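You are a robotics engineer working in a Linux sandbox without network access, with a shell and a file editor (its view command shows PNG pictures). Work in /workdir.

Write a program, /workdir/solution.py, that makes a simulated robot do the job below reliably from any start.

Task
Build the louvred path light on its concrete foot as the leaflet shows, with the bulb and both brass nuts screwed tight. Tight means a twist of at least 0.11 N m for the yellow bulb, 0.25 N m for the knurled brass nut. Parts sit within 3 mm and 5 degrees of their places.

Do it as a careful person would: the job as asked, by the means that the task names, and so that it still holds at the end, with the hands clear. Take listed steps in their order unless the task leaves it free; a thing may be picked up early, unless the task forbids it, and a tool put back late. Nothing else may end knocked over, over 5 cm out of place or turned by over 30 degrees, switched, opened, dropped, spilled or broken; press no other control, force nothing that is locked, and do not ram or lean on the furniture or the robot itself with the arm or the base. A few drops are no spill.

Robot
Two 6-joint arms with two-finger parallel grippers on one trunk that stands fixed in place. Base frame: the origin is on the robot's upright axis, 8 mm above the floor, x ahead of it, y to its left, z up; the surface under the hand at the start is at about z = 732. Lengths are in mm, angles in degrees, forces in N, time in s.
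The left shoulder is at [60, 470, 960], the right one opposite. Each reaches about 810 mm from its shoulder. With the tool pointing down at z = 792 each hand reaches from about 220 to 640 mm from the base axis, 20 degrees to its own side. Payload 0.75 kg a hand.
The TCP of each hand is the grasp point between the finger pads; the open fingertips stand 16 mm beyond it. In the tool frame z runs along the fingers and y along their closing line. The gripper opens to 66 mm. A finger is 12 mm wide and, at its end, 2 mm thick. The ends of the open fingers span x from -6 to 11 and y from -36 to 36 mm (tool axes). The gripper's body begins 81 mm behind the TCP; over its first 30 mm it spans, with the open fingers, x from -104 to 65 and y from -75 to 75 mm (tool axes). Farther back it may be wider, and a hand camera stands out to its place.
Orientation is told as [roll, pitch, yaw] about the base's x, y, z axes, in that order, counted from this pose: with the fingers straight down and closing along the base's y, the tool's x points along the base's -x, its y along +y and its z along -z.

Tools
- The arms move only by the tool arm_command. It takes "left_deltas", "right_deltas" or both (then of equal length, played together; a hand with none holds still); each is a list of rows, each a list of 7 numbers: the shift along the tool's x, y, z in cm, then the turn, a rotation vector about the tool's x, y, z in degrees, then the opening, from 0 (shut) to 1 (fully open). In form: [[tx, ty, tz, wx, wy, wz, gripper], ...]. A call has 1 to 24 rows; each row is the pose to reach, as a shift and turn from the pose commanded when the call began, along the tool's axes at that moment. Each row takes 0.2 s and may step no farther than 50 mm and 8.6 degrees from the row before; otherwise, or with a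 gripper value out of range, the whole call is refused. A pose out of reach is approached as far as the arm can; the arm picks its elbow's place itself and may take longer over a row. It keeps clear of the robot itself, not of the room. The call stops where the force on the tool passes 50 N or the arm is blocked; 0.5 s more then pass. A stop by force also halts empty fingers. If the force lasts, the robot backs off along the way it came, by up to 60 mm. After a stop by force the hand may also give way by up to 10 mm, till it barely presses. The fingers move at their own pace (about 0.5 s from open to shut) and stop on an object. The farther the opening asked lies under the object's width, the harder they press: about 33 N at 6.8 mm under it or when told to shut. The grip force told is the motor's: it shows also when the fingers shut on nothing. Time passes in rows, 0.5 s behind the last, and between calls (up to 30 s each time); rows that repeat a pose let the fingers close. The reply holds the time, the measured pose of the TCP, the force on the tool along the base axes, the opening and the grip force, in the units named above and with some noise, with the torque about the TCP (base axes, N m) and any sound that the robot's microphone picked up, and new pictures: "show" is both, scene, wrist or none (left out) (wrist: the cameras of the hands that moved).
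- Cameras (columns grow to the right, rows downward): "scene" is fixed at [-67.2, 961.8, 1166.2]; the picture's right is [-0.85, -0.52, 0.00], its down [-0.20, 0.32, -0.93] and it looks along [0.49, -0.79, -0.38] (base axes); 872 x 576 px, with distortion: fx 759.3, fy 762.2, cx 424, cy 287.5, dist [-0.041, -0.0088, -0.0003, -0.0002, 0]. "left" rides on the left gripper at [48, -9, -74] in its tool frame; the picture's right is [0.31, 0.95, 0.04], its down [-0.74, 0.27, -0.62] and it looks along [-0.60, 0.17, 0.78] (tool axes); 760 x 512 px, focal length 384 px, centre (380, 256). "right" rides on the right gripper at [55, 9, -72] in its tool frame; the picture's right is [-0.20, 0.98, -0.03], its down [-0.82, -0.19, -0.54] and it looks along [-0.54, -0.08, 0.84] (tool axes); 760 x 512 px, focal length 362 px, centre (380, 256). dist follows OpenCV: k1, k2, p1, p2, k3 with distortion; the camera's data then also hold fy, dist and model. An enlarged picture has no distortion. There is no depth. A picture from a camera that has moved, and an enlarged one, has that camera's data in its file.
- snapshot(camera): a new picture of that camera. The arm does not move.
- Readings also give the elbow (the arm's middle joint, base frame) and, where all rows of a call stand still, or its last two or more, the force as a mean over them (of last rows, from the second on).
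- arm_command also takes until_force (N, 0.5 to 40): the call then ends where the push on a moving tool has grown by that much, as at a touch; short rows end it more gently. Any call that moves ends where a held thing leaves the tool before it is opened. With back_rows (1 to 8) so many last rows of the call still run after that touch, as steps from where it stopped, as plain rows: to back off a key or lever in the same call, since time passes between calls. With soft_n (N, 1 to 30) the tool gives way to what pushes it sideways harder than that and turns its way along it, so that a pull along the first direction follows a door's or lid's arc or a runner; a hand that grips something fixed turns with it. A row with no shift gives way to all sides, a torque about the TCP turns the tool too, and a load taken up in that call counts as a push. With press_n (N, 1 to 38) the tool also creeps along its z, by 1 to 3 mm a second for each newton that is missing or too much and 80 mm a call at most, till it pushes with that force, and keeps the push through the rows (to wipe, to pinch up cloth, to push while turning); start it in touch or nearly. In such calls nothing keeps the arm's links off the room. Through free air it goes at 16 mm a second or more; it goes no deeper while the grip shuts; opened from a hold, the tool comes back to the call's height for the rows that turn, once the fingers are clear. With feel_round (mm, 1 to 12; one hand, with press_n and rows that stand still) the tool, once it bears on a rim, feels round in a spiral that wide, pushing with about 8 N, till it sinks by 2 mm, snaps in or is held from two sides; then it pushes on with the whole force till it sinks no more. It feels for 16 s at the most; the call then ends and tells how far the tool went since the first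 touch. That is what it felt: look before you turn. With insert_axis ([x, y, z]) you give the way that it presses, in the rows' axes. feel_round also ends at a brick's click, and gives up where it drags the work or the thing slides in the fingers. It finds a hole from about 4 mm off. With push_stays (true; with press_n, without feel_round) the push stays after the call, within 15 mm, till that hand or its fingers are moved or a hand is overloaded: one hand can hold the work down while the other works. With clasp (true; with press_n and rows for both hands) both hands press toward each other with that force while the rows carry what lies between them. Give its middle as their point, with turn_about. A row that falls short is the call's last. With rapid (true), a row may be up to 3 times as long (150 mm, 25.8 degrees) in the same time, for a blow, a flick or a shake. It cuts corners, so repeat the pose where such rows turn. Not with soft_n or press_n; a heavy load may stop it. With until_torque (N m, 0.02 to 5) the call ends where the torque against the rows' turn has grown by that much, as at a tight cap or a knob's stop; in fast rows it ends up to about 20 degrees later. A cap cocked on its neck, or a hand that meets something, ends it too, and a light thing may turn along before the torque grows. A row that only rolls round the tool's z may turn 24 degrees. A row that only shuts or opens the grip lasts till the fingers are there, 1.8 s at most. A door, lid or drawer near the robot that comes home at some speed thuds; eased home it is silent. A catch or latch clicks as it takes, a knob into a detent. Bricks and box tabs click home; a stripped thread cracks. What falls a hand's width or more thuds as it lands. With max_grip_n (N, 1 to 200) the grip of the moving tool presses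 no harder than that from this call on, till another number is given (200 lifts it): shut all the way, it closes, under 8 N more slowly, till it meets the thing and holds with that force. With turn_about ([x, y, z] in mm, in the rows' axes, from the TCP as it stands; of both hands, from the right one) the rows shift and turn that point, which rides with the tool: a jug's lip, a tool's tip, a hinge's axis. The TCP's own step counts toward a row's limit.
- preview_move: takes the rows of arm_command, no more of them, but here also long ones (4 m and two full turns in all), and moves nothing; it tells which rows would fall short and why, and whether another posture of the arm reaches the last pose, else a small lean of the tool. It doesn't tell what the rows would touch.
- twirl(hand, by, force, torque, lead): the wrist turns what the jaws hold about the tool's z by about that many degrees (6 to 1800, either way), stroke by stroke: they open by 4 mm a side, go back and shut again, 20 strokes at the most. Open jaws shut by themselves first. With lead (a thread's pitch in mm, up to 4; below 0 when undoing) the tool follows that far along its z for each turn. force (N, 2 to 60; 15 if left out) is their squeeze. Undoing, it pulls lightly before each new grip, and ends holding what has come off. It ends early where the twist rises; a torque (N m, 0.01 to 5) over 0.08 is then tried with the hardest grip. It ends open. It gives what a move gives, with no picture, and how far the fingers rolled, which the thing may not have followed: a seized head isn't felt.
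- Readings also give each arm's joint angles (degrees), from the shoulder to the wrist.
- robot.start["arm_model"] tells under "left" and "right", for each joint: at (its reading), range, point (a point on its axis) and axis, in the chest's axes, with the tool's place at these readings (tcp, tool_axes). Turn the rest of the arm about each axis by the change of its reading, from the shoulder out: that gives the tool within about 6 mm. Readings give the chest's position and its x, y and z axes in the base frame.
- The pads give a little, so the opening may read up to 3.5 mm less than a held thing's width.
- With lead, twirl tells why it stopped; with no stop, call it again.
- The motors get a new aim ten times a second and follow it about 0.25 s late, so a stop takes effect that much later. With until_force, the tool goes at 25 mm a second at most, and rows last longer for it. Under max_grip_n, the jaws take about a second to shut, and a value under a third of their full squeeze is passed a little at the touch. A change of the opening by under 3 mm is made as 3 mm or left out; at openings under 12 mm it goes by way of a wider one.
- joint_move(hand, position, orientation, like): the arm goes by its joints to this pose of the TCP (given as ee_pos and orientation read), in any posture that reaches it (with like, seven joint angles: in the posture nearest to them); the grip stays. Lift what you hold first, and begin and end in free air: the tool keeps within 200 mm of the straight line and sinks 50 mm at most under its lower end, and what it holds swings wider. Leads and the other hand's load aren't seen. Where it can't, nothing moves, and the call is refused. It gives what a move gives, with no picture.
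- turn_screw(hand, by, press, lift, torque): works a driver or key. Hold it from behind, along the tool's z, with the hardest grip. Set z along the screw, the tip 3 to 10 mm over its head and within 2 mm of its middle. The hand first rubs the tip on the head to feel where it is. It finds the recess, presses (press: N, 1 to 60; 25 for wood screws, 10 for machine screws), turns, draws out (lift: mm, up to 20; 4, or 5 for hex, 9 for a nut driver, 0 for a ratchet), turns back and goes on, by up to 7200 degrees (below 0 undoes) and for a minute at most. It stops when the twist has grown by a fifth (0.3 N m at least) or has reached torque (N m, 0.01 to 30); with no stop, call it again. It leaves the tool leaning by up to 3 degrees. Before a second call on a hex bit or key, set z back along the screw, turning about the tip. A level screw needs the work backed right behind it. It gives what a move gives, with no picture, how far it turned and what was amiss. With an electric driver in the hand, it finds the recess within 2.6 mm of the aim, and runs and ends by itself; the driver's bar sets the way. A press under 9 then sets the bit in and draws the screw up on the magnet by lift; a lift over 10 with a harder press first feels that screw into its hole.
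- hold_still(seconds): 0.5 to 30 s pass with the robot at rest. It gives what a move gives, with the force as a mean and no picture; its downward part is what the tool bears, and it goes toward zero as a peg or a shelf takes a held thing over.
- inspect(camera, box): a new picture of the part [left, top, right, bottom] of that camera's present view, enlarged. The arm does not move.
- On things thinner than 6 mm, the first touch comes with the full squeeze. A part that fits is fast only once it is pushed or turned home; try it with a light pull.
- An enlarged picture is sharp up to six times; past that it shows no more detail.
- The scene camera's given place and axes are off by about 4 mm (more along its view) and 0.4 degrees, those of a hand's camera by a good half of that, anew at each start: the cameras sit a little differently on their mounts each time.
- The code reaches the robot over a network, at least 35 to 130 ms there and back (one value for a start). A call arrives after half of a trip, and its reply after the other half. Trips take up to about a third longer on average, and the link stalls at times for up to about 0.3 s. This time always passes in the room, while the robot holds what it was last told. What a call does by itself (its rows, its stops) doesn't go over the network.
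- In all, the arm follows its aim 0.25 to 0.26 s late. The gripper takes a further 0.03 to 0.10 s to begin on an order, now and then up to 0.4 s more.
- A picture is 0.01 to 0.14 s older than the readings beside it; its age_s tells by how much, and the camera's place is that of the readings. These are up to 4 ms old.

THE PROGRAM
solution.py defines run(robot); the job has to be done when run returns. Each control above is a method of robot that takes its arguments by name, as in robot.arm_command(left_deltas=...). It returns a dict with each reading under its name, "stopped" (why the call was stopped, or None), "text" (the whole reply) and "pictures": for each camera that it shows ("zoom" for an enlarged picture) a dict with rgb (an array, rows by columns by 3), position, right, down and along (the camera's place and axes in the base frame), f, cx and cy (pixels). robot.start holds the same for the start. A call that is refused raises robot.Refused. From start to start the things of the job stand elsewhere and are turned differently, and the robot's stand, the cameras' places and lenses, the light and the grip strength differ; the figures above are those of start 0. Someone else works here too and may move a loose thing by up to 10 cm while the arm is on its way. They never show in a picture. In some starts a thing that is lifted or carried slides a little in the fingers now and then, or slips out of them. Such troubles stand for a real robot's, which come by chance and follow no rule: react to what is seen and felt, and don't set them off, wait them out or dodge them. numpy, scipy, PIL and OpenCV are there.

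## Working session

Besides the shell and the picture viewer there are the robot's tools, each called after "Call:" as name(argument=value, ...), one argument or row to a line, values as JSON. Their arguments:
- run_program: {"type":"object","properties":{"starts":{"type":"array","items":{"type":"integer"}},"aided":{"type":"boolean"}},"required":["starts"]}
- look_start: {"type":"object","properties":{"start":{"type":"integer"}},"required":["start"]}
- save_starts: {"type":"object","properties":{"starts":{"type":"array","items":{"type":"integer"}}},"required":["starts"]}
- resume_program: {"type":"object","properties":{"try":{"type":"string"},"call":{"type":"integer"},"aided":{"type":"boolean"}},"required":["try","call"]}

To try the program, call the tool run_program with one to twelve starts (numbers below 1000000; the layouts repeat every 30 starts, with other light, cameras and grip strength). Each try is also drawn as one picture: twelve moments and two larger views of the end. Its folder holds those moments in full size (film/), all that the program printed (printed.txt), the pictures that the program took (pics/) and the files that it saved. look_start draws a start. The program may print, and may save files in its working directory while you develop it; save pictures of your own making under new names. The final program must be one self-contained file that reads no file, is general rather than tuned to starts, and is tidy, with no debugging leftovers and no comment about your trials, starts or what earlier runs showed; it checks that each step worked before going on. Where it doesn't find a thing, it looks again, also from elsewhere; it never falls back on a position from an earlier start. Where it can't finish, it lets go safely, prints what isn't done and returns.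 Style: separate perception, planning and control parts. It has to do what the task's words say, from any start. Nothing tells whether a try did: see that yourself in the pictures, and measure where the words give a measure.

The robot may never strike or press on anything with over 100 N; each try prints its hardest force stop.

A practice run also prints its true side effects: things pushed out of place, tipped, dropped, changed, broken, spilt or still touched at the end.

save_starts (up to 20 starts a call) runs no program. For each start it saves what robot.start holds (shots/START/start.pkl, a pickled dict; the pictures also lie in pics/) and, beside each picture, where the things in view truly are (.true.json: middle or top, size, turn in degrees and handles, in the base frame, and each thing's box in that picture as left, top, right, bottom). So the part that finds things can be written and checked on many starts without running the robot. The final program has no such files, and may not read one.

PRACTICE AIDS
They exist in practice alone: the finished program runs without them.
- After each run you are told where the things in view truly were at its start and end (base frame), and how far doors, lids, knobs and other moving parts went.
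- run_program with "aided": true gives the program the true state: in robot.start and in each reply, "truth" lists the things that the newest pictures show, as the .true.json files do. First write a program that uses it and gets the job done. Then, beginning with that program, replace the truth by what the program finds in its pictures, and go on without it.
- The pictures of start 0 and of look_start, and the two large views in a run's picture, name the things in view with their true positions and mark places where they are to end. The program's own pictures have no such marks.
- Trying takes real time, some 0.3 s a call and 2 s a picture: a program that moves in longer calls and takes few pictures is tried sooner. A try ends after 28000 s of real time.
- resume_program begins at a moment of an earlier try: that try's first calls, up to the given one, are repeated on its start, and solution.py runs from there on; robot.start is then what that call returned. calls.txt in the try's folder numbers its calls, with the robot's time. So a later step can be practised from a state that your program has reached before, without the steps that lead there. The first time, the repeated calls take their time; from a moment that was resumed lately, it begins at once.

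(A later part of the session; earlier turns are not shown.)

```bash
cd /workdir && cat src/e_paths.py src/f_grasps.py
```

```text
# =====================================================================================
# Planning: free paths and viewpoints
# =====================================================================================

JOINT_RANGE = np.array([[-110, -40, 30, -100, 12, -168], [110, 66, 158, 100, 121, 168]], float)
FINGER_FACES = [np.unique(ConvexHull(piece).equations.round(6), axis=0) for piece in FINGER_PIECES]
BODY_CORNERS = np.vstack([lattice(*box.T) for box in BODY_BOXES])
STAND = np.vstack([lattice([80, 120, 158], np.arange(-600, 600, 8), [790, 850])]
                  + [SHOULDER[hand] + radius * circle(24) + UP * z
                     for hand in HANDS for radius, z in ((90, -80), (55, -30), (55, 30))])
TRAVEL_GAP = 18.0
TRAVEL_HEIGHT = 125.0  # above the board, so that the fingers also clear things that have been moved


def strain(joints):
    """How awkward a posture is: about 0 in mid-range, 1 at a limit, infinite beyond it."""
    spare = np.nan_to_num(np.minimum(joints - JOINT_RANGE[0], JOINT_RANGE[1] - joints), nan=-1.0)
    return np.where((spare > 0).all(-1), np.exp(-np.abs(spare) / 14).sum(-1), np.inf)


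def gripper_distance(points, opening):
    """Distance (rather less than more) of points in the tool frame from the gripper."""
    folded = np.column_stack([points[:, 0], np.abs(points[:, 1]) - opening / 2, points[:, 2], np.ones(len(points))])
    folded = folded[(np.abs(folded[:, :3] - [0, 12, -32]) < [70, 55, 90]).all(1)]
    gaps = [(faces @ folded.T).max(0) for faces in FINGER_FACES]
    gaps += [np.maximum(low - points, points - high).T.max(0) for low, high in BODY_BOXES]
    return np.concatenate(gaps).min(initial=40.0)


def joint_path(hand, start, goal, stride=50.0, swing=16.0, least=1):
    """Steps from one set of joint angles to another, none longer than the stride or wider than the swing."""
    for count in itertools.count(least):
        path = np.linspace(start, goal, count + 1)
        poses = forward(hand, path)
        steps = inverse(poses[:-1]) @ poses[1:]
        if norm(steps[:, :3, 3]).max() <= stride and norm(rotation_vector(steps)).max() <= swing:
            return list(path[1:])


def straight_path(model, start, goal, stride, swing=6.0):
    """Joint angles along the straight way between two poses of the tool."""
    step = inverse(start) @ goal
    count = int(max(norm(step[:3, 3]) / stride, norm(rotation_vector(step)) / swing)) + 1
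    return list(model.solve(np.array([blend(start, goal, (i + 1) / count) for i in range(count)])))


@dataclass
class Space:
    """The room that one arm has among some points, with its opening and its load (posed in the tool frame)."""
    model: ArmModel
    bench: Bench
    points: np.ndarray
    opening: float = FULL_OPENING
    load: Part = None

    def gap(self, tool):
        """The least distance of the gripper and its load from anything."""
        near = apply(inverse(tool), self.points[norm(self.points - apply(tool, [0, 0, -60])) < 210])
        finger = np.vstack(FINGER_PIECES) + [0, self.opening / 2, 0]
        outline, gaps = [finger, finger * [1, -1, 1], BODY_CORNERS], [gripper_distance(near, self.opening)]
        if self.load:
            outline.append(self.load.skin[::3])
            gaps.append(self.load.distance(near[norm(near - self.load.centre) < self.load.size + 40]).min(initial=40.0))
        outline = apply(tool, np.vstack(outline))
        return min(*gaps, (outline[:, 2] - self.bench.ground(outline)).min())

    def arm_gap(self, joints):
        told = forward(self.model.hand, joints - self.model.errors[:6])
        own = gripper_distance(apply(inverse(told), STAND), FULL_OPENING) - 10
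        _, elbow, wrist, tool = self.model.stand() @ np.array(link_poses(self.model.hand, joints))
        offsets = self.points[self.points[:, 2] > min(wrist[2, 3], elbow[2, 3]) - 90] - elbow[:3, 3]
        aside = offsets - np.clip(offsets @ elbow[:3, 0], 0, FOREARM)[:, None] * elbow[:3, 0]
        return min(own, self.gap(tool), (norm(aside) - FOREARM_RADIUS).min(initial=40.0))

    def way_gap(self, tools):
        """The least gap over some poses of the tool; minus infinity if one is out of reach."""
        postures, least = self.model.solve(np.asarray(tools)), np.inf
        if not np.isfinite(strain(postures)).all():
            return -np.inf
        for joints in postures:
            least = min(least, self.arm_gap(joints))
            if least < 0:
                break
        return least

    def lifted(self, joints, height):
        """The posture with the tool that much higher: straight up where the arm reaches, else by the shoulder."""
        higher = self.model.solve(raised(self.model.tool(joints), height))
        if np.isfinite(strain(higher)):
            return higher
        reach = norm((forward(self.model.hand, joints)[:3, 3] - SHOULDER[self.model.hand])[:2])
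        return joints - [0, np.degrees(height / reach), 0, 0, 0, 0]

    def is_free(self, start, goal, gap):
        return all(self.arm_gap(joints) > gap for joints in joint_path(self.model.hand, start, goal, 14, 8))

    def exits(self, joints, level):
        """Free ways from a posture up to a level: straight up, or first a little aside."""
        tool = self.model.tool(joints)
        gap, rise = min(self.arm_gap(joints) - 1, TRAVEL_GAP / 3), max(level - tool[2, 3], 0)
        for aside in np.vstack([np.zeros(3), 20 * circle(8), 50 * circle(8)]):
            corner = self.model.solve(shift(aside) @ tool)
            if np.isfinite(strain(corner)) or not aside.any():
                top = self.lifted(corner, rise)
                if self.is_free(joints, corner, gap) and self.is_free(corner, top, gap):
                    return [corner, top]
        return None

    def route(self, start, goal):
        """Corners of a free way between two postures (up, across, down), or None."""
        places = np.array([self.model.tool(joints)[:3, 3] for joints in (start, goal)])
        lowest = self.bench.top + TRAVEL_HEIGHT + (self.load.size if self.load else 0)
        if norm(places[1, :2] - places[0, :2]) < 50 or places[:, 2].min() > lowest:
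            gap = min(self.arm_gap(start) - 1, self.arm_gap(goal) - 1, TRAVEL_GAP)
            if self.is_free(start, goal, TRAVEL_GAP if np.abs(goal - start).max() > 12 else gap):
                return [goal]
            lowest = places[:, 2].min() + 20
        for level in lowest + np.arange(0, 260, 25):
            up, down = self.exits(start, level), self.exits(goal, level)
            if up and down and self.is_free(up[-1], down[-1], TRAVEL_GAP):
                return [*up, *down[::-1], goal]
        return None

    def viewpoints(self, target, distance, directions):
        """Postures from which the camera sees the target ahead of the fingers, best first, for each direction."""
        mount = self.model.mount()
        sight = pose_along(mount[:3, :3] @ [0.0, -0.36, 1.0], mount[:3, 3]) @ shift([0, 0, distance])
        for direction in directions:
            tools = pose_along(-direction, target) @ turn("z", np.arange(0, 360, 15)) @ inverse(sight)
            postures = self.model.solve(tools)
            costs = strain(postures) + 0.5 * (1 + tools[:, 2, 2]) + np.abs(postures[:, 5]) / 600
            order = [i for i in np.argsort(costs) if np.isfinite(costs[i]) and tools[i, 2, 2] < -0.4]
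            yield next((postures[i] for i in order if self.arm_gap(postures[i]) > TRAVEL_GAP), None)
# =====================================================================================
# Planning: grasps, transfers and screwing strokes
# =====================================================================================

APPROACH = 45.0   # the fingers come in straight over this distance
LIFT = 30.0       # and a part leaves and meets the bench straight over this one
HOVER = 22.0      # a part is lined up this far above its guide
LEAST_GAP = 1.2
STROKE_STEP = 5.0
WORK_REACH = 430.0  # the distance from the shoulder at which a hand is most nimble


@dataclass(frozen=True)
class Grip:
    """Where the fingers meet a part, and how far the tool may swing from its axis about their closing line."""
    height: float
    width: float
    depth: float
    swings: tuple
    offset: float = 0.0
    lean: float = 0.0
    spreads: bool = False
    cost: float = 0.0

    def pose(self, scale, swing, ahead=2.5):
        return (shift([0, scale * self.offset, scale * self.height]) @ turn("x", self.lean) @ turn("y", swing)
                @ FINGERS_DOWN @ shift([-ahead, 0, -self.depth]))

    def opening(self, scale, margin):
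        """The opening that leaves each finger that far off the part."""
        return min(scale * self.width + (-2 if self.spreads else 2) * margin, FULL_OPENING)


GRIPS = {
    FOOT: [Grip(52.0, 26.5, 12.0, (0, 60))],
    TUBE: [Grip(19.0, 15.0, 14.0, (0, 130)), Grip(14.1, 28.2, 14.0, (0, 0), lean=90.0, cost=1.0)],
    NUT: [Grip(8.5, 21.4, 13.0, (0, 110)), Grip(7.5, 15.0, 14.0, (0, 0), lean=90.0, cost=1.0)],
    BULB: [Grip(GLOBE_HEIGHT, 2 * GLOBE_RADIUS, 9.0, (0, 140))],
    JAR: [Grip(60.0, 53.2, 10.0, (0, 100)), Grip(28.0, 53.2, 10.0, (110, 180), cost=0.3)],
    HOOD: [Grip(34.5, 17.0, 13.0, (0, 60))],
    # A louvre's skirt is too slanted to pinch: hook under its rim where that stands free, or spread in its hole.
    RING: [Grip(8.4, 39.0, 12.0, (0, 40), offset=side * 46.5, lean=side * -20.0) for side in (-1, 1)]
    + [Grip(13.0, 46.2, 12.0, (0, 20), spreads=True, cost=0.8)],
}


def symmetries(part):
    """The motions that leave a part as it was."""
    if part.shape.has_twins:
        return turn("z", [0, 180])
    spins = turn("z", np.arange(0, 360, 15))
    if part.shape not in (TUBE, NUT):
        return spins
    return np.vstack([spins, shift(UP * part.scale * part.shape.height) @ turn("x", 180) @ spins])


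def grasps_of(part):
    """Pairs of a grip and the tool's pose in the part's frame."""
    spins = np.arange(0, 180, 10) if part.shape.has_twins else [0]
    return [(grip, turn("z", spin) @ grip.pose(part.scale, swing)) for grip in GRIPS[part.shape] for spin in spins
            for swing in range(-170, 181, 10) if grip.swings[0] <= abs(swing) <= grip.swings[1]]


def posture_cost(model, tools):
    tilt = angle_between(tools[..., :3, 2], -UP)
    costs, fair = np.full(tilt.shape, np.inf), tilt < 66
    joints = model.solve(tools[fair])
    costs[fair] = strain(joints) + np.nan_to_num(joints[:, 5] / 300) ** 2 + (tilt[fair] / 65) ** 3
    return costs


def gap_cost(gap):
    return np.inf if gap < LEAST_GAP else 0.12 * max(4.5 - gap, 0) ** 2


@dataclass
class Hold:
    """A hand at a part: where part and tool are, the free pose before it, and the opening on the way."""
    hand: str
    grip: Grip
    pose: np.ndarray
    tool: np.ndarray
    before: np.ndarray
    opening: float
    cost: float


class Holds:
    """The ways for one arm to hold a part, by pose and grasp. Each is checked for room when first wanted.

    The ways lead from each pose to the free pose before it; without them the tool comes along its fingers.
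    """

    def __init__(self, space, part, grasps, poses, ways=None, extra=0.0):
        self.space, self.part, self.grasps, self.poses, self.ways = space, part, grasps, np.array(poses), ways
        self.local = symmetries(part) @ np.array([pose for _, pose in grasps])[:, None]
        own = [grip.cost + gap_cost(1 + gripper_distance(apply(inverse(pose), part.scale * part.shape.skin),
                                                         grip.opening(part.scale, 5))) for grip, pose in grasps]
        self.options = np.array([posture_cost(space.model, pose @ self.local) for pose in self.poses])
        self.options += np.reshape(extra, (-1, 1, 1)) + np.reshape(own, (-1, 1)) / 2
        self.costs = self.options.min(2)
        self.checked = {}

    def confirm(self, place, grasp):
        """The cheapest hold, if it was checked before; else checks it, which may raise its cost, and gives None."""
        key = place, grasp, self.options[place, grasp].argmin()
        if key in self.checked:
            return self.checked[key]
        grip, tool = self.grasps[grasp][0], self.poses[place] @ self.local[key[1:]]
        way = -APPROACH * tool[:3, 2] if self.ways is None else self.ways[place]
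        tools = shift(np.linspace(0, way, int(norm(way) / 14) + 2)) @ tool
        gap, opening = -np.inf, None
        for margin in (5.5, 3.2):
            trial = replace(self.space, opening=grip.opening(self.part.scale, margin))
            room = min(trial.way_gap(tools), margin)
            gap, opening = (room, trial.opening) if room > gap else (gap, opening)
            if not -2 < room < 3.2:
                break
        self.options[key] += gap_cost(gap)
        self.costs[place, grasp] = self.options[place, grasp].min()
        self.checked[key] = Hold(self.space.model.hand, grip, self.poses[place], tool, tools[-1], opening,
                                 self.options[key])
        return None


def cheapest(costs):
    return np.unravel_index(costs.argmin(), costs.shape)


def settled(part):
    """The part's pose, spun (where that changes nothing) so that one closing line of its grasps is level."""
    if part.shape.has_twins or abs(part.axis[2]) > 0.95:
        return part.pose
    return pose_along(part.axis, part.pose[:3, 3], UP)


def resting_poses(scene, part):
    """Poses in which the part can be set down on free patches of the board, with a cost for tight ones."""
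    bench, radius, length = scene.bench, part.scale * part.shape.radius, part.scale * part.shape.height
    spots = apply(bench.board, lattice(np.arange(-120, 121, 12), np.arange(-300, 301, 12), [0]))
    lane = np.linspace(scene.foot.pose[:3, 3], scene.station[:3, 3], 10)[:, None] + 20 * UP
    points = np.vstack([scene.points(part), *(lane + 35 * circle(12)), *(lane + 72 * circle(40))])
    room = cKDTree(points[points[:, 2] > bench.top + 2, :2]).query(spots[:, :2])[0] - radius
    room = np.minimum(room, 1.5 * (bench.inset(spots) - min(radius, 22)))
    chosen = []
    for i in np.argsort(-room):
        if room[i] > 7 and all(norm(spots[i] - spots[j]) > 45 for j in chosen):
            chosen.append(i)
    standing = [] if part.shape is BULB else turn("z", np.arange(0, 180, 20) if part.shape.has_twins else [0])
    lying = [] if part.shape.has_twins else (turn("z", np.arange(0, 180 if part.shape in (TUBE, NUT) else 360, 45))
                                             @ shift([length / 2, 0, radius]) @ turn("y", -90))
    options = [(shift(spots[i]) @ pose, cost + 8 / (room[i] - reach)) for i in chosen
               for poses, cost, reach in ((standing, 0, 0), (lying, 1, max(length / 2 - radius, 0)))
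               for pose in poses if room[i] - reach > 7]
    return [pose for pose, _ in options], np.array([cost for _, cost in options])


def seat_holds(space, scene, part, seat, grasps):
    """The holds in which a part can be let go at its seat; one that slides down its guide may be let go higher."""
    foot, heights = scene.foot, [seat.height]
    if seat.shape is TUBE:
        heights = np.arange(seat.height, ROD_TOP - 14, 12.0)
    elif seat.shape is RING:
        heights = seat.entry - np.array([8.0, 6.5, 5.0])
    elif seat.shape in THREADS:
        heights = [seat.height + THREADS[seat.shape].length - 1]
    start = HOVER + (SOCKET_TOP + BULB.height - 20 if seat.shape is JAR else seat.entry)
    return Holds(space, part, grasps, [seat.pose(foot, height) for height in heights],
                 [foot.scale * (start - height) * foot.axis for height in heights],
                 np.subtract(heights, heights[0]) / 30)


class Itinerary:
    """Plans a part's way to its seat: straight there, or by way of a resting place where it is grasped anew."""

    DETOUR = 1.2
    UNPROVEN = 12.0

    def __init__(self, scene, models, worker, part, seat):
        self.scene, self.worker, self.part, self.seat = scene, worker, part, seat
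        self.spaces = {hand: Space(model, scene.bench, scene.points(part)) for hand, model in models.items()}
        self.grasps = grasps_of(part)

    def at_seat(self, grasps):
        return seat_holds(self.spaces[self.worker], self.scene, self.part, self.seat, grasps)

    @cached_property
    def mounts(self):
        return self.at_seat(self.grasps)

    @cached_property
    def rests(self):
        return resting_poses(self.scene, self.part)

    @cached_property
    def regrasps(self):
        return Holds(self.spaces[self.worker], self.part, self.grasps, self.rests[0])

    @staticmethod
    def straight(picks, mounts):
        """The cheapest pick (if any is wanted) and mount with one grasp, as (cost, pick, mount)."""
        for _ in range(3000):
            costs = mounts.costs + (picks.costs if picks else 0)
            place, grasp = cheapest(costs)
            if not np.isfinite(costs[place, grasp]):
                break
            pick = picks.confirm(0, grasp) if picks else True
            if pick and (mount := mounts.confirm(place, grasp)):
                return costs[place, grasp], pick, mount
        return np.inf, None, None

    def by_rest(self, hand, picks, grasps):
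        """The cheapest pick (if any is wanted) and rest, counting the way on from there, as (cost, pick, rest)."""
        poses, tightness = self.rests
        if not poses:
            return np.inf, None, None
        puts = Holds(self.spaces[hand], self.part, grasps, poses, [UP * LIFT] * len(poses), tightness)
        rough = self.UNPROVEN + np.abs(norm(puts.poses[:, :2, 3] - SHOULDER[self.worker][:2]) - 450) / 60
        for _ in range(4000):
            onward = self.regrasps.costs + (self.mounts.costs.min(0) if self.seat else 0)
            costs = puts.costs + (picks.costs if picks else 0) + np.minimum(onward.min(1), rough)[:, None]
            place, grasp = cheapest(costs)
            if not np.isfinite(costs[place, grasp]):
                break
            pick, again = picks.confirm(0, grasp) if picks else True, onward[place].argmin()
            if not (pick and (put := puts.confirm(place, grasp))):
                continue
            if onward[place, again] > rough[place] or self.regrasps.confirm(place, again) and (
                    not self.seat or self.mounts.confirm(self.mounts.costs[:, again].argmin(), again)):
                return costs[place, grasp] + self.DETOUR, pick, put
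        return np.inf, None, None

    def first_leg(self, shunned=()):
        """The pick to begin with and whether it leads straight to the seat; None if the part cannot be grasped."""
        picks = {hand: Holds(space, self.part, self.grasps, [settled(self.part)]) for hand, space in self.spaces.items()}
        for failed in shunned:
            holds = picks[failed.hand]
            tools = (holds.poses[0] @ holds.local)[..., :3, :3]
            holds.options += 1.5 * np.exp(4 * ((tools * failed.tool[:3, :3]).sum((-1, -2)) - 3))
            holds.costs = holds.options.min(2)
        legs = [(*self.straight(picks[self.worker], self.mounts), True)] if self.seat else []
        if not legs or legs[0][0] > 3.0:
            legs += [(*self.by_rest(hand, holds, self.grasps), False) for hand, holds in picks.items()
                     if np.isfinite(holds.costs).any()]
        cost, pick, _, direct = min(legs, key=lambda leg: leg[0], default=(np.inf, None, None, False))
        return cost, pick, direct


def distance_from_way(points, start, ends):
    """The least level distance of some points from the straight way to each end."""
    offsets, ways = points[:, :2] - start[:2], ends[:, :2] - start[:2]
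    shares = np.clip(ways @ offsets.T / (norm(ways)[:, None] ** 2 + 1e-6), 0, 1)
    return norm(offsets - shares[..., None] * ways[:, None]).min(1)


def plan_station(scene, hand):
    """Where on the board the hand can work on the foot from straight above, and the parts that lie in the way."""
    bench, foot = scene.bench, scene.foot
    start, radius = foot.pose[:3, 3], foot.scale * FOOT.radius
    spots = apply(bench.board, lattice(np.arange(-90, 91, 10), np.arange(-100, 261, 10), [0]))
    if foot.axis[2] > 0.999 and bench.inset(start) > 35:
        spots = np.vstack([start, spots])
    length = norm(spots - start)
    reach = norm((spots - SHOULDER[hand])[:, :2]) - WORK_REACH
    costs = (reach / 55) ** 2 + np.maximum(reach - 75, 0) / 4 + length / 200 + (length > 0)
    loose, blocks = scene.loose(), []
    for part in loose + bench.fixtures:
        now = distance_from_way(part.skin, start, start[None])[0]
        blocks.append(distance_from_way(part.skin, start, spots) < min(radius + 7, now - 0.5))
        room = cKDTree(part.skin[:, :2]).query(spots[:, :2])[0] - radius
        costs += np.where(blocks[-1], 2.5, 1.5 * np.clip(1 - room / 35, 0, 1)) if part in loose else 99 * blocks[-1]
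    best = costs.argmin()
    return pose_along(UP, spots[best], foot.pose[:3, 0]), [part for part, block in zip(loose, blocks) if block[best]]


def plan_slide(scene, model, station):
    """The hold on the foot's socket with which it can be slid to the station, or None."""
    foot, grip = scene.foot, GRIPS[FOOT][0]
    opening = grip.opening(foot.scale, 5)
    local = np.vstack(symmetries(foot) @ np.array([pose for _, pose in grasps_of(foot)])[:, None])
    costs = posture_cost(model, foot.pose @ local) + posture_cost(model, station @ local)
    space, holds = Space(model, scene.bench, scene.points(foot), opening), []
    for i in np.flatnonzero(np.isfinite(costs)):
        approach = local[i] @ shift(np.linspace(0, -APPROACH * UP, 4))
        approach = np.vstack([approach, raised(approach[-1], 30)[None], raised(approach[-1], 60)[None]])
        gap = min(gripper_distance(apply(inverse(tool), foot.scale * FOOT.skin), opening) for tool in approach)
        cost = costs[i] + gap_cost(gap)
        if cost < min((hold.cost for hold in holds), default=np.inf):
            way = [blend(foot.pose, station, t) @ local[i] for t in np.linspace(0, 1, 12)]
            if space.way_gap([*way, *foot.pose @ approach[:4], *station @ approach[:4]]) > 4:
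                holds.append(Hold(model.hand, grip, foot.pose, way[0], foot.pose @ approach[3], opening, cost))
    return holds[-1] if holds else None


def plan_stroke(space, part):
    """The tool's poses (in the part's frame) for a long clockwise stroke about the part's axis."""
    local = turn("z", np.arange(360, -360, -STROKE_STEP)) @ GRIPS[part.shape][0].pose(part.scale, 0, 0)
    joints = space.model.solve(part.pose @ local)
    fair = np.tile([abs(posture[5]) < 145 and space.arm_gap(posture) > 2.5 for posture in np.split(joints, 2)[0]], 2)
    runs, count = ndimage.label(fair)
    strokes = [np.flatnonzero(runs == n + 1) for n in range(count)]
    return local[max(strokes, key=lambda run: len(run) - np.abs(joints[run, 5]).max() / 90, default=[])]
```

```bash
cd /workdir && cat src/g_control.py; cat dev/dbg.py; cat dev/build.sh dev/use
```

```text
# =====================================================================================
# Control
# =====================================================================================


class Trouble(Exception):
    """A step did not go as planned."""


def fault_of(reply):
    return reply["stopped"] or ("out of reach" in reply["text"] and "the arm fell short")


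FRICTION = np.array([0.15, 0.40, 0.45, 0.08, 0.15, 0.15])  # how far each joint trails its command
FRICTION_PER_LOAD = np.array([0.0, 0.10, 0.0, 0.3, 0.3, 0.0])  # and how much farther per N m
SAG_PER_LOAD = np.array([0.0, 0.175, 0.09, 0.75, 0.4, 0.0])
STIFFNESS = np.array([0.75, 4.6, 4.0, 1.36, 0.65, 0.2])  # N m per degree
REVERSAL = np.array([0.05, 0.12, 0.12, 0.12, 0.12, 0.12])  # the change of aim over which the lead builds up
MOST_BIAS = np.array([10.0] * 3 + [2.0] * 3)


class Arm:
    """Drives one arm along true joint paths, making up for its friction and sag."""

    def __init__(self, robot, hand):
        self.robot, self.hand = robot, hand
        self.take(robot.start)
        self.lens = robot.start["pictures"][hand]
        self.settle(forward(hand, self.readings), self.readings, sure=False)
        self.model = ArmModel(hand, inverse(self.command) @ told_camera(self.lens))
        self.opening, self.press = FULL_OPENING, 0.0
        self.held = self.load = self.grip = None  # the part in the fingers, the same in the tool frame, its grip

    def take(self, reply):
        self.reply = reply
        [say('  !!', l[:150]) for l in reply['text'].split('\n') if DBG['calls'] and not l.startswith(('left', 'right', 'chest', 'clock', 'pic', 'truth'))]  #D
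        self.readings = read_joints(reply, self.hand)
        self.width = float(reply[self.hand + "_width"])

    def settle(self, command, aim, sure):
        """Starts afresh from a commanded pose; after a stop that is known only roughly."""
        self.command, self.aim, self.sure = command, aim, sure
        self.lead, self.bias = np.zeros(6), np.zeros(6)

    @property
    def joints(self):
        return self.model.true_joints(self.readings)

    @property
    def tool(self):
        return self.model.tool(self.joints)

    @property
    def twisting(self):
        """The torque (N m) with which the wrist turns clockwise, its own friction included."""
        return -float(np.dot(self.reply[self.hand + "_wrist_torque"], self.command[:3, 2]))

    def jump(self, readings):
        """Goes to these joint readings by the robot's own move, after which the command is known."""
        pose = forward(self.hand, readings - SAG_PER_LOAD * gravity_torques(self.hand, readings))
        angles = Rotation.from_matrix((pose @ FINGERS_DOWN)[:3, :3]).as_euler("xyz", degrees=True)
        self.take(self.robot.joint_move(hand=self.hand, position=pose[:3, 3].tolist(), orientation=angles.tolist()))
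        self.settle(pose, readings, sure=True)

    def rows(self, path):
        """Rows of arm_command for a list of true joint angles."""
        rows, start = [], inverse(self.command)
        for joints in path:
            aim = self.model.readings_for(joints)
            load, push = gravity_torques(self.hand, aim), self.press * lever_arms(self.hand, joints)
            self.aim, self.lead = aim, np.clip(self.lead + (aim - self.aim) / REVERSAL + push, -1, 1)
            self.command = forward(self.hand, aim + (FRICTION + FRICTION_PER_LOAD * np.abs(load)) * self.lead
                                   - SAG_PER_LOAD * load + push / STIFFNESS)
            step = start @ self.command
            rows.append([*(step[:3, 3] / 10).tolist(), *rotation_vector(step).tolist(), self.opening / FULL_OPENING])
        return rows

    def follow(self, path, **options):
        if not np.isfinite(path).all():
            raise Trouble("a pose is out of reach")
        for first in range(0, len(path), 24):
            command, aim = self.command, self.aim
            try:
                self.take(self.robot.arm_command(**{self.hand + "_deltas": self.rows(path[first:first + 24])}, **options))
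            except self.robot.Refused as refusal:
                say('  !! refused', refusal)  #D
                self.settle(command, aim, self.sure)
                raise Trouble(f"a move was refused ({refusal})") from None
            if fault := fault_of(self.reply):
                self.settle(forward(self.hand, self.readings), self.readings, sure=False)
                raise Trouble(fault)

    @property
    def aimed_joints(self):
        return self.model.true_joints(self.aim)

    def travel(self, corners):
        """Moves briskly through free air."""
        if not self.sure:
            self.jump(self.readings)
        path = [self.aimed_joints]
        for corner in corners:
            if np.abs(corner - path[-1]).max() > 0.01:
                path += joint_path(self.hand, path[-1], corner, 40, 14) + [corner]
        self.bias = np.zeros(6)
        self.follow(path[1:], rapid=True)

    def step(self, goal, gain=0.55, focus=FINGERTIP, **options):
        """One straight move, aimed off by what the last ones missed; returns how far the focus fell short."""
        place = shift(apply(goal, focus))
        aimed = place @ twist(self.bias) @ inverse(place) @ goal
        self.follow(straight_path(self.model, self.model.tool(self.aimed_joints), aimed, 8.0, 4.0), **options)
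        miss = apply(goal, focus) - apply(self.tool, focus)
        self.bias += np.r_[gain * miss, 0.4 * np.max(gain) * rotation_vector(goal @ inverse(self.tool))]
        self.bias = np.clip(self.bias, -MOST_BIAS, MOST_BIAS)
        return miss

    def roll(self, angle, step, **options):
        """Turns the wrist clockwise."""
        angles = np.linspace(0, angle, int(np.ceil(angle / step)) + 1)[1:, None]
        self.follow(list(self.aimed_joints + angles * JOINT_SIGN[self.hand] * np.eye(6)[5]), **options)

    def bear_down(self, press):
        """From the next move on, stays where it is and pushes down with that force."""
        self.settle(self.command, self.readings, self.sure)
        self.press = press

    def set_opening(self, opening, **options):
        self.opening = float(np.clip(opening, 0, FULL_OPENING))
        self.follow([self.aimed_joints], **options)

    def foresee(self, joints, opening):
        """A blank view as the camera would have it in that posture."""
        camera = forward(self.hand, self.model.readings_for(joints)) @ self.model.bracket
        place = dict(zip(("right", "down", "along", "position"), camera[:3].T))
        return View({**self.lens, **place}, self.model, opening)

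    def picture(self, target=None, radius=None):
        """The camera's view, enlarged about a ball of that radius if one is given."""
        if target is None:
            picture = self.robot.snapshot(camera=self.hand)["pictures"][self.hand]
        else:
            local = apply(inverse(self.model.camera(self.readings)), target)
            full = np.array([self.lens["cx"], self.lens["cy"]], float)
            share = np.clip(self.lens["f"] * radius * norm(local) / local[2] ** 2 / full[1], 0.2, 1)
            middle = np.clip(full + self.lens["f"] * local[:2] / local[2], share * full, (2 - share) * full)
            box = np.rint([*(middle - share * full), *(middle + share * full)]).astype(int)
            picture = self.robot.inspect(camera=self.hand, box=box.tolist())["pictures"]["zoom"]
        return View(picture, self.model, self.width)
np.set_printoptions(precision=1, suppress=True, linewidth=200)
DBG = dict(calls=0, snaps=0)
def say(*x):
    f = lambda v: '%.2f' % v if isinstance(v, (float, np.floating)) else '(' + ' '.join('%.1f' % a for a in np.ravel(v)) + ')' if isinstance(v, np.ndarray) else str(v)
    print(DBG['calls'], *map(f, x), file=open('log.txt', 'a'))
def state(a):
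    h, r = a.hand, a.reply
    return 'w %s %s F%s T%s %s' % (a.width, r[h + '_finger_force'], r[h + '_contact_force'], r[h + '_wrist_torque'], [l[:90] for l in r['text'].split('\n') if not l.startswith(('left','right','chest','clock'))] or '')
def snap(v, parts, size=320):
    import os; os.makedirs('snaps', exist_ok=True); DBG['snaps'] += 1
    p = parts[0]; c = v.project(p.centre); l = apply(inverse(v.pose), p.centre); r = min(1.15 * v.focal * (p.size + 6) * norm(l) / l[2] ** 2, 0.55 * v.rgb.shape[1]); k = size / 2 / r
    A = np.array([[k, 0, size / 2 - k * c[0]], [0, k, size / 2 - k * c[1]]]); im = cv2.warpAffine((255 * (v.rgb / 255.) ** 0.7).astype(np.uint8), A, (size, size), flags=cv2.INTER_CUBIC)
    for q in parts:
        for u in (v.project(visible_contour(q, v, [o for o in parts if o is not q and o.shape is not JAR])[0]) * k + A[:, 2]).round().astype(int):
            if 0 <= u[0] < size and 0 <= u[1] < size: im[u[1], u[0] - 1:u[0] + 1] = (255, 0, 0)
    cv2.putText(im, str(DBG['snaps']), (3, 18), 0, .6, (0, 255, 255), 2); cv2.imwrite('snaps/%d.png' % DBG['snaps'], im[..., ::-1])
    return '#%d' % DBG['snaps']
import pickle, glob, sys, types
class Counted:
    def __init__(s, r): s.r = r
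    def __getattr__(s, n):
        f = getattr(s.r, n)
        if n in ('start', 'Refused'): return f
        def g(**k):
            r = f(**k); DBG['calls'] += 1; return r
        return g
def dump_survey():
    import os
    pickle.dump(({}, DBG.pop('log')), open('log.pkl' if not os.path.exists('log.pkl') else 'log%d.pkl' % DBG['calls'], 'wb'))
def mark(job, name=None):
    class P(pickle.Pickler):
        def persistent_id(s, o): return o.name if isinstance(o, Shape) else 'robot' if isinstance(o, Counted) else None
    P(open('state%d.pkl' % DBG['calls'], 'wb')).dump(job); say('MARK', name) if name else say('MARK', job.to_do[0].shape.name, 't', job.worker.reply['clock'])
def load_state(run, call, robot=None):
    SH = {s.name: s for s in (FOOT, JAR, RING, HOOD, TUBE, NUT, BULB, PEG, HOLDER)}
    class U(pickle.Unpickler):
        def persistent_load(s, n): return SH.get(n, robot)
    return U(open(glob.glob(f'/workdir/runs/{run}*/state{call}.pkl')[0], 'rb')).load()
RESUME = None
def resumed(robot):
    DBG['calls'] = RESUME[1]; work(load_state(*RESUME, robot))
def truth(arm, names=('foot', 'nut')):
    if not DBG.get('truth'): return ''
    names = DBG['truth']; r = arm.robot.snapshot(camera='scene')
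    return ' '.join('%s%s/%s/%s' % (t['name'].split()[-1], t['centre'], t['yaw'], t.get('tilt')) for t in r.get('truth') or [] if 'size' in t and t['name'].split()[-1] in names and t['centre'][2] > 790).replace('.0', '')
Arm.press = 0.0
#!/bin/bash
# joins the parts into one file; with a second argument the debug lines go
cd /workdir; python3 - "${1:-dev/sol.py}" "$2" <<'PY'
import glob,sys
s='\n\n\n'.join(open(f).read().strip('\n') for f in sorted(glob.glob('src/*.py')))+'\n'
if sys.argv[2]: s=''.join(l for l in s.splitlines(True) if not l.rstrip().endswith('#D'))
else: s+='\n\n'+open('dev/dbg.py').read()
open(sys.argv[1],'w').write(s)
PY
#!/bin/bash
# builds, and points solution.py at the debug build; optional: run and call to resume
cd /workdir; dev/build.sh; python3 -c "import sys; sys.path.insert(0,'dev'); import sol" || exit
{ echo "import sys; sys.path.insert(0,'/workdir/dev')"; echo "import sol"; [ -n "$1" ] && echo "sol.RESUME=('$1',$2)"; echo "def run(robot): sol.run(robot)"; } > solution.py
```

```bash
cd /workdir && cat src/b_calibration.py | sed -n 1,140p; cat dev/sm dev/lr dev/sn dev/ed.py dev/t1.py; ls runs | tail -8; df -h /workdir | tail -1
```

```text
# =====================================================================================
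# Perception: pictures and self-calibration
# =====================================================================================


def told_camera(picture):
    axes = np.column_stack([picture["right"], picture["down"], picture["along"]]).astype(float)
    return make_pose(nearest_rotation(axes), picture["position"])


class View:
    """One picture of a hand's camera, with the arm's readings at that moment."""

    def __init__(self, picture, model, opening):
        self.rgb = np.ascontiguousarray(picture["rgb"], np.uint8)
        self.levels = [cv2.GaussianBlur(self.rgb, (0, 0), 0.5)]
        for _ in range(3):
            self.levels.append(cv2.pyrDown(self.levels[-1]))
        self.edge_fields = {}
        self.told_focal = float(picture["f"])
        self.centre = np.array([picture["cx"], picture["cy"]], float) - 0.5
        self.model, self.opening = model, opening
        self.readings = solve_joints(model.hand, told_camera(picture) @ inverse(model.bracket))
        self.refresh()
        self.mask_fingers()

    def refresh(self):
        self.pose = self.model.camera(self.readings)
        self.tool = self.pose @ inverse(self.model.mount())
        self.eye = self.pose[:3, 3]
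        self.focal = self.told_focal * (1 + self.model.errors[-1])

    def project(self, points):
        local = (points - self.eye) @ self.pose[:3, :3]
        return self.centre + self.focal * local[..., :2] / np.maximum(local[..., 2:], 1e-3)

    def slope(self, points):
        """How the points' pixels move, per mm along the base's axes."""
        return np.stack([self.project(points + 0.01 * d) - self.project(points) for d in np.eye(3)], -1) / 0.01

    def rays(self, pixels):
        flat = (pixels - self.centre) / self.focal
        return unit(flat @ self.pose[:3, :2].T + self.pose[:3, 2])

    def shows(self, pixels):
        """Which pixels lie in the picture and not on the fingers."""
        rows, cols = self.clear.shape
        u, v = np.moveaxis(np.rint(np.clip(pixels, -9, 9999)).astype(int), -1, 0)
        inside = (u >= 2) & (u < cols - 2) & (v >= 2) & (v < rows - 2)
        return inside & self.clear[np.clip(v, 0, rows - 1), np.clip(u, 0, cols - 1)]

    def colours(self, pixels, level=0):
        flat = (pixels / 2 ** level).astype(np.float32).reshape(len(pixels), -1, 2)
        values = cv2.remap(self.levels[level], flat, None, cv2.INTER_LINEAR, borderMode=cv2.BORDER_REPLICATE)
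        return values.reshape(pixels.shape[:-1] + (3,)).astype(np.float32)

    def edge_field(self, level):
        """The edges as complex numbers: the size tells how clear one is, the angle is twice its direction."""
        if level not in self.edge_fields:
            image = np.sqrt(self.levels[level].astype(np.float32) + 5)
            slopes = cv2.Sobel(image, -1, 1, 0) + 1j * cv2.Sobel(image, -1, 0, 1)
            edges = (slopes ** 2).sum(2) / ((np.abs(slopes) ** 2).sum(2) + 2.5 ** 2)
            self.edge_fields[level] = (edges * self.clear[::2 ** level, ::2 ** level]).astype(np.complex64)
        return self.edge_fields[level]

    def mask_fingers(self):
        mask = np.ones(self.rgb.shape[:2], np.uint8)
        for side, piece in itertools.product((-1, 1), FINGER_PIECES):
            corners = apply(self.tool, (piece + [0, self.opening / 2, 0]) * [1, side, 1])
            outline = cv2.convexHull(np.clip(self.project(corners), -3e4, 3e4).astype(np.int32))
            cv2.fillConvexPoly(mask, outline, 0)
        self.clear = cv2.erode(mask, None, iterations=int(self.focal / 130)) > 0


def find_features(view):
    sift = cv2.SIFT_create(2500, contrastThreshold=0.012, edgeThreshold=10, enable_precise_upscale=True)
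    mask = cv2.erode(view.clear.astype(np.uint8), np.ones((25, 25), np.uint8))
    points, marks = sift.detectAndCompute(cv2.cvtColor(view.rgb, cv2.COLOR_RGB2GRAY), mask)
    if marks is None or len(marks) < 2:
        return np.zeros((2, 2)), np.zeros((2, 128), np.float32)
    return np.array([p.pt for p in points]), np.sqrt(marks / np.maximum(marks.sum(1, keepdims=True), 1))


def match_features(view_a, features_a, view_b, features_b, slack):
    """Pairs of like features whose rays meet within the slack (radians)."""
    base = view_b.eye - view_a.eye
    planes = unit(np.cross(view_a.rays(features_a[0]), base)).astype(np.float32)
    likeness = features_a[1] @ features_b[1].T
    likeness[np.abs(planes @ view_b.rays(features_b[0]).T.astype(np.float32)) > slack] = 0
    index = np.arange(len(likeness))
    best, back = likeness.argmax(1), likeness.argmax(0)
    first = likeness[index, best]
    likeness[index, best] = 0
    good = (back[best] == index) & (first > 0.9) & (1 - first < 0.6 * (1 - likeness.max(1)))
    return np.column_stack([index, best])[good]


def link_tracks(views, features, slack):
    """Rows of (view, point, u, v) for features that several views share."""
    groups = {}
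    for i, j in itertools.combinations(range(len(views)), 2):
        for a, b in match_features(views[i], features[i], views[j], features[j], slack):
            keys = [(i, *np.round(features[i][0][a], 2)), (j, *np.round(features[j][0][b], 2))]
            one, other = (groups.setdefault(key, {key[0]: key}) for key in keys)
            if one is not other and not one.keys() & other.keys():
                one.update(other)
                groups.update((key, one) for key in other.values())
    tracks = {id(group): group for group in groups.values() if len(group) >= 2}
    return np.array([(key[0], n, key[1], key[2]) for n, track in enumerate(tracks.values())
                     for key in track.values()])


def triangulate(views, tracks, slack):
    """Keeps the tracks whose rays meet well; returns them with their points."""
    cam, point = tracks[:, 0].astype(int), tracks[:, 1].astype(int)
    eyes = np.array([view.eye for view in views])[cam]
    rays = np.zeros_like(eyes)
    for i, view in enumerate(views):
        rays[cam == i] = view.rays(tracks[cam == i, 2:])
    across = np.eye(3) - rays[:, :, None] * rays[:, None]
    count = np.bincount(point)
    lhs, rhs = np.tile(1e-9 * np.eye(3), (len(count), 1, 1)), np.zeros((len(count), 3, 1))
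    np.add.at(lhs, point, across)
    np.add.at(rhs, point, across @ eyes[:, :, None])
    points = np.linalg.solve(lhs, rhs)[..., 0]
    astray = np.bincount(point, np.radians(angle_between(points[point] - eyes, rays)) > slack)
    keep = (astray == 0) & (np.linalg.eigvalsh(lhs)[:, 0] > 0.012)
    keep &= (points[:, 2] > -100) & (points[:, 2] < 1030)
    tracks = tracks[keep[point]]
    tracks[:, 1] = (np.cumsum(keep) - 1)[tracks[:, 1].astype(int)]
    return tracks, points[keep]


@dataclass
class Bundle:
    """Sightings of points: rows of (view, point, u, v), each with a 2 x 2 weight."""
    tracks: np.ndarray
    weights: np.ndarray
    points: np.ndarray
    level: bool = False  # the points share one height
#!/bin/bash
# short account of each try of a run
n=${1:-$(ls /workdir/runs | tail -1 | cut -c1-3)}
for d in /workdir/runs/$n*; do echo "== $(basename $d) $(grep MARK $d/log.txt | awk '{printf "%s%s ",substr($3,1,1),$1}')"; grep 'TROUBLE\|!!\|tight' $d/log.txt | grep -v 'torque grew' | sed 's/; the commanded.*//; s/ 0\./ ./g; s/  */ /g' | cut -c1-150 | uniq -f1 | head -${2:-12}; done
#!/bin/bash
# log lines of a try between two calls
/workdir/dev/lg /workdir/runs/${1/_/_start} | awk -v a=$2 -v b=$3 '$1>=a && $1<=b' | sed 's/; the comm.*//; s/ F\[.*//' | grep -v "${4:-   at }" | cut -c1-160
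#!/usr/bin/env python3
import sys,glob,cv2,numpy as np
a=sys.argv[1:]; d=sorted(glob.glob('/workdir/runs/*'))[-1]
if a and '_' in a[0]: d=glob.glob('/workdir/runs/*'+a.pop(0).replace('_','_start'))[0]
n=[i for s in a for i in range(int(s.split('-')[0]),int(s.split('-')[-1])+1)] or range(1,len(glob.glob(d+'/snaps/*'))+1)
I=[i for i in (cv2.imread(f'{d}/snaps/{i}.png') for i in n) if i is not None]; c=min(len(I),4 if len(I)<9 else 5)
while len(I)%c: I.append(I[0]*0)
M=np.vstack([np.hstack(I[i:i+c]) for i in range(0,len(I),c)])
cv2.imwrite('/workdir/dev/m.png',M if len(I)<9 else cv2.resize(M,None,fx=.8,fy=.8,interpolation=cv2.INTER_AREA))
def sub(f,a,b,n=1):
    import glob
    f=glob.glob(f'/workdir/src/{f}*')[0] if '/' not in f else f
    s=open(f).read(); assert a in s,(f,a); open(f,'w').write(s.replace(a,b,n))
def between(f,a,b,new):
    """replaces from a up to (not including) b"""
    import glob
    f=glob.glob(f'/workdir/src/{f}*')[0] if '/' not in f else f
    s=open(f).read(); i=s.index(a); j=s.index(b,i+1) if b else len(s); open(f,'w').write(s[:i]+new+s[j:])
import sys,time; sys.path.insert(0,'dev')
from sol import *
job=load_state('028_start5',474); S=job.scene
p=[p for p in S.loose() if p.shape is TUBE][0]; t=time.time()
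c,pick,d=job.itinerary(p,job.to_do[0]).first_leg(); print(c,d,pick.tool[:3,2],time.time()-t)
037_start9
038_start9
039_start2
039_start3
039_start4
039_start5
039_start7
039_start9
/dev/vda        252G  7.5G   74G  10% /
```

```bash
cd /workdir && grep -H 'slipped\|slid in\|has moved\|not where' runs/*/log.txt | sed 's/runs.//; s/.log.txt//' | awk -F'[_:]' '{k=$2" "$3; if(!(k in s)){s[k]=1; print}}' | cut -c1-100 | head -50; dev/sm 039 3
```

```text
027_start0:51 TROUBLE the bulb is not where it was
028_start1:667 TROUBLE the nut is not where it was
028_start5:182 TROUBLE the jar is not where it was
028_start8:51 TROUBLE the bulb is not where it was
028_start8:665 TROUBLE the nut is not where it was
028_start8:817 TROUBLE the nut is not where it was
028_start9:779 TROUBLE the nut is not where it was
039_start2:485 TROUBLE the tube slipped out
039_start2:659 TROUBLE the nut slipped out
039_start3:63 TROUBLE the bulb has moved
039_start3:140 TROUBLE the bulb slid in the fingers
039_start3:482 TROUBLE the ring is not where it was
039_start5:796 TROUBLE the foot is not where it was
039_start7:446 TROUBLE the ring slipped out
039_start9:352 TROUBLE the tube is not where it was
039_start9:419 TROUBLE the ring slipped out
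039_start9:444 TROUBLE the foot is not where it was
039_start9:468 TROUBLE the foot is not where it was
039_start9:492 TROUBLE the foot is not where it was
== 039_start2 b18 j254 t285 t319 r352 t378 t409 r440 t466 t539 h594 n647 n832 
243 tight .09 .05 .11 .54 (-0.5 .4 -0.4) 11.40 
485 !! stopped in row 1 (right hand): the held thing left the tool
485 TROUBLE stopped in row 1 (right hand): the held thing left the tool
== 039_start3 b18 j291 t324 t357 r390 t416 t447 r478 
63 TROUBLE the bulb has moved
110 TROUBLE the bulb did not go onto its seat
140 TROUBLE the bulb slid in the fingers
== 039_start4 b18 
45 TROUBLE the bulb did not go onto its seat
91 TROUBLE the bulb is not on its seat
115 TROUBLE no bulb is to be seen
== 039_start5 b18 j216 t247 t280 r313 t338 t369 r403 t429 t458 h513 n540 n693 
205 tight .06 .06 .30 (-0.1 .4 -1.2) 8.70 
682 tight .29 .43 (-0.7 1.2 -1.9) 13.30 
740 TROUBLE the nut did not go onto its seat
== 039_start7 b18 j205 t281 t314 r347 t372 t403 r434 t497 t526 h555 n608 n766 
194 tight .14 .15 .48 (-0.2 1.4 -1.9) 10.90 
233 TROUBLE the jar did not go onto its seat
446 !! stopped in row 4 (left hand): the held thing left the tool
== 039_start9 b18 j192 t223 t256 r290 t317 t348 r407 
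166 tight? .06 .07 .10 .15 .09 .16 .14 (0.7 .6 -1.3) 7.60 
181 tight .15 .18 .19 .49 (-0.2 .7 .3) 12.80 
352 TROUBLE the tube is not where it was
```

```bash
cd /workdir && grep -H 'left the tool' runs/*/log.txt | grep TROUBLE | sed 's/runs.//; s/.log.txt//; s/; the comm.*//' | cut -c1-110; dev/lr 039_4 18 50; dev/lr 039_7 434 470; dev/lr 039_9 407 421; dev/lr 039_2 647 661; sed -n '445,448p' runs/039_start7/calls.txt | cut -c1-150
```

```text
037_start9:231 TROUBLE stopped in row 1 (left hand): the held thing left the tool
037_start9:444 TROUBLE stopped in row 1 (left hand): the held thing left the tool
037_start9:572 TROUBLE stopped in row 1 (left hand): the held thing left the tool
039_start2:485 TROUBLE stopped in row 1 (right hand): the held thing left the tool
039_start2:659 TROUBLE stopped in row 5 (left hand): the held thing left the tool
039_start7:446 TROUBLE stopped in row 4 (left hand): the held thing left the tool
039_start9:419 TROUBLE stopped in row 17 (left hand): the held thing left the tool
18 found hood [506. 72. 768.]1.0:0.57 [416. 195. 782.]1.0:0.34
18 found ring [493. 486. 753.]1.0:0.63 [243. 491. 753.]1.0:0.60 [506. 73. 753.]1.0:0.35
18 found foot [413. 195. 816.]1.0:0.64 [489. 487. 806.]1.0:0.13
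18 found bulb [622. 384. 747.]0.3:0.70 [622. 389. 749.]0.2:0.67
18 found jar [246. 324. 790.]1.0:0.55 [247. 73. 758.]-0.0:0.21
18 found nut [503. -98. 752.]1.0:0.76 [413. -100. 752.]1.0:0.69 [273. 284. 750.]1.0:0.34
18 found tube [433. -160. 747.]-1.0:0.83 [364. -134. 759.]-1.0:0.76 [303. -115. 748.]1.0:0.76 [302. 18. 759.]-1.0:0.73 [232. 201. 748.]1.0:0.71 [263. 31. 740.]-
18 MARK bulb t 38.60
18 station (0.0 0.0 0.0) []
23 foot (-0.2 -0.3 -0.0) (-0.1 0.1 0.1) 0.77 0.80 0.74 #1 #2
23 take bulb (621.6 384.3 747.4) 1.19 left True
25 look bulb (-0.9 0.3 0.5) 0.59 0.86 #3
30 closed in (0.3 0.0 0.8)
31 grasped w 33.8 32.3
34 load bulb (0.6 -0.0 1.2) (-0.0 -0.6 -0.0) 0.79 #4
36 load bulb (0.2 -0.1 -0.6) (-0.1 0.1 -0.5) 0.68 #5
36 lamp 0.52 (0.0 1.0 0.0) 0.64 393
37 at 71.00 (0.3 -0.8 0.9) 3.10
38 at 66.00 (0.7 -0.9 0.0) 3.20
39 load bulb (0.0 0.0 0.0) (0.0 -0.1 0.1) 0.78 #6
40 at 62.00 (1.3 -1.0 1.2) 2.70
41 at 59.00 (-1.2 0.4 -1.3) 5.30
42 at 56.00 (-2.6 2.4 -4.0) 7.50
43 at 51.00 (-3.8 3.4 -8.9) 13.80
43 reached 59.58 52.00
45 TROUBLE the bulb did not go onto its seat
47 load bulb (-0.3 0.0 0.3) (0.0 -0.0 0.2) 0.76 #7
434 seat tube (-0.0 0.1 0.1) 0.19 0.87 #54
434 MARK ring t 520.00
434 take ring (363.0 407.2 752.5) 0.48 left True
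436 look ring (-0.3 0.0 0.4) 0.19 0.85 #55
441 closed in (0.0 -0.6 0.2)
442 grasped w 40.5 32.8
445 load ring (-0.1 0.5 -0.5) (-0.2 -0.1 -0.1) 0.83 #56
446 !! stopped in row 4 (left hand): the held thing left the tool
446 TROUBLE stopped in row 4 (left hand): the held thing left the tool
446 TROUBLE the ring slipped out
466 still hood (0.1 0.1 -0.2) 0.70
466 still ring (0.1 0.4 0.3) 0.03
466 still nut (0.1 -0.1 -0.2) 0.70
466 still nut (-0.2 -0.1 -0.1) 0.72
466 still tube (0.1 -0.1 -0.1) 0.81
466 still tube (0.0 -0.1 -0.0) 0.78
466 foot (0.5 -0.3 0.1) (-0.1 0.0 -0.4) 0.56 0.46 0.60 #57 #58
466 still ring (-0.3 0.4 0.1) 0.13
466 still ring (-0.1 0.1 -0.6) 0.11
466 still ring (-0.1 -0.2 0.6) 0.15
466 still ring (-0.1 0.3 -0.5) 0.14
466 still ring (-0.0 0.1 -0.3) 0.10
466 still ring (-0.0 -0.1 0.3) 0.09
466 still ring (0.3 0.1 0.5) 0.14
466 still ring (-0.1 0.2 -1.1) 0.16
466 still ring (-0.3 0.2 -0.2) 0.08
466 still ring (0.1 -0.0 0.1) 0.07
466 still ring (-0.1 0.0 -0.2) 0.06
466 still ring (-0.1 0.0 -0.1) 0.03
466 still ring (-0.5 -0.5 -0.3) 0.04
466 still ring (0.1 0.3 0.1) 0.00
466 found ring [371. 432. 751.]1.0:0.72 [642. -106. 752.]1.0:0.34
466 station (0.0 0.0 0.0) []
407 seat tube (-0.9 -0.2 0.4) 0.22 0.87 #46
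407 MARK ring t 534.90
407 take ring (267.3 438.0 752.3) 1.22 left True
409 look ring (0.8 -0.5 0.4) 0.08 0.89 #47
414 closed in (-0.4 0.0 -0.5)
415 grasped w 38.7 32.7
418 load ring (-0.6 0.0 -1.2) (-0.3 -0.2 -0.2) 0.79 #48
419 !! stopped in row 17 (left hand): the held thing left the tool
419 TROUBLE stopped in row 17 (left hand): the held thing left the tool
419 TROUBLE the ring slipped out
647 seat hood (-0.4 -0.2 0.2) 0.16 0.67 #81
647 MARK nut t 767.90
647 take nut (343.1 59.0 746.6) 0.50 left True
649 look nut (0.3 0.3 0.1) 0.27 0.66 #82
654 closed in (0.2 1.3 0.0)
655 grasped w 20.5 33.4
658 load nut (1.1 0.1 -1.7) (-0.0 -1.4 0.0) 0.71 #83
659 !! heard: thud
659 !! stopped in row 5 (left hand): the held thing left the tool
659 TROUBLE stopped in row 5 (left hand): the held thing left the tool
659 TROUBLE the nut slipped out
445 532.6 s inspect
446 534.6 s arm_command
447 535.4 s joint_move
448 537.4 s arm_command
```

```bash
cd /workdir && ls runs/039_start4 | head -30; dev/sn 039_4 3-10; dev/lr 039_4 47 116 | grep -v still | head -50
```

```text
calls.txt
film
film.png
log.pkl
log.txt
log110.pkl
log134.pkl
log158.pkl
pics
printed.txt
snaps
solution.py
state18.pkl
47 load bulb (-0.3 0.0 0.3) (0.0 -0.0 0.2) 0.76 #7
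52 closed in (-0.3 0.4 0.5)
58 look bulb (-2.4 -8.7 0.2) 1.62 0.64 #8
58 station (0.0 0.0 0.0) []
62 foot (-0.0 0.1 -0.3) (-0.0 -0.0 0.1) 0.75 0.78 0.72 #9 #10
62 take bulb (372.5 354.4 762.0) 1.45 left True
64 look bulb (-0.2 -0.6 0.2) 0.74 0.46 #11
69 closed in (0.8 -1.1 -0.6)
70 grasped w 33.0 33.0
73 load bulb (0.6 0.0 0.0) (0.0 -0.2 -0.1) 0.29 #12
75 load bulb (0.3 -0.2 0.3) (0.4 -3.5 -1.8) 0.44 #13
75 lamp 0.57 (0.0 0.0 0.0) 0.57 200
76 at 71.00 (-1.5 -0.9 1.4) -4.70
77 at 66.00 (0.5 0.6 -0.1) 2.80
78 load bulb (-0.5 -0.1 0.4) (0.1 -4.8 -0.3) 0.55 #14
79 at 62.00 (1.2 -0.3 1.2) -5.20
80 at 59.00 (-0.9 -0.2 -0.2) 2.50
81 at 56.00 (-2.4 0.5 -1.2) 3.60
82 at 51.00 (-1.2 1.2 -4.9) 9.90
82 reached 55.74 52.00
87 seat bulb (2.5 -2.1 0.9) 0.96 0.22 #15
89 seat bulb (2.3 -0.0 -0.3) 0.61 0.14 #16
91 seat bulb (-0.1 -0.1 -0.6) 1.02 0.13 #17
91 TROUBLE the bulb is not on its seat
110 found bulb [282. 273. 767.]-0.2:0.20 [281. 291. 771.]1.0:0.17
110 station (0.0 0.0 0.0) []
115 foot (0.1 -0.2 0.1) (0.1 -0.1 -0.0) 0.62 0.59 0.69 #18 #19
115 TROUBLE no bulb is to be seen
```

View /workdir/dev/m.png

```text
The path /workdir/dev/m.png does not exist. Please provide a valid path.
```

```bash
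cd /workdir && ls -la dev/m.png; ls runs/039_start4/snaps | head -3; dev/sn 039_4 3-10; ls -la dev/m.png; pwd -P
```

```text
1.png
10.png
11.png
-rw-r--r-- 1 agent agent 1198534 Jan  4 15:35 dev/m.png
/workdirls: cannot access 'dev/m.png': No such file or directory
```

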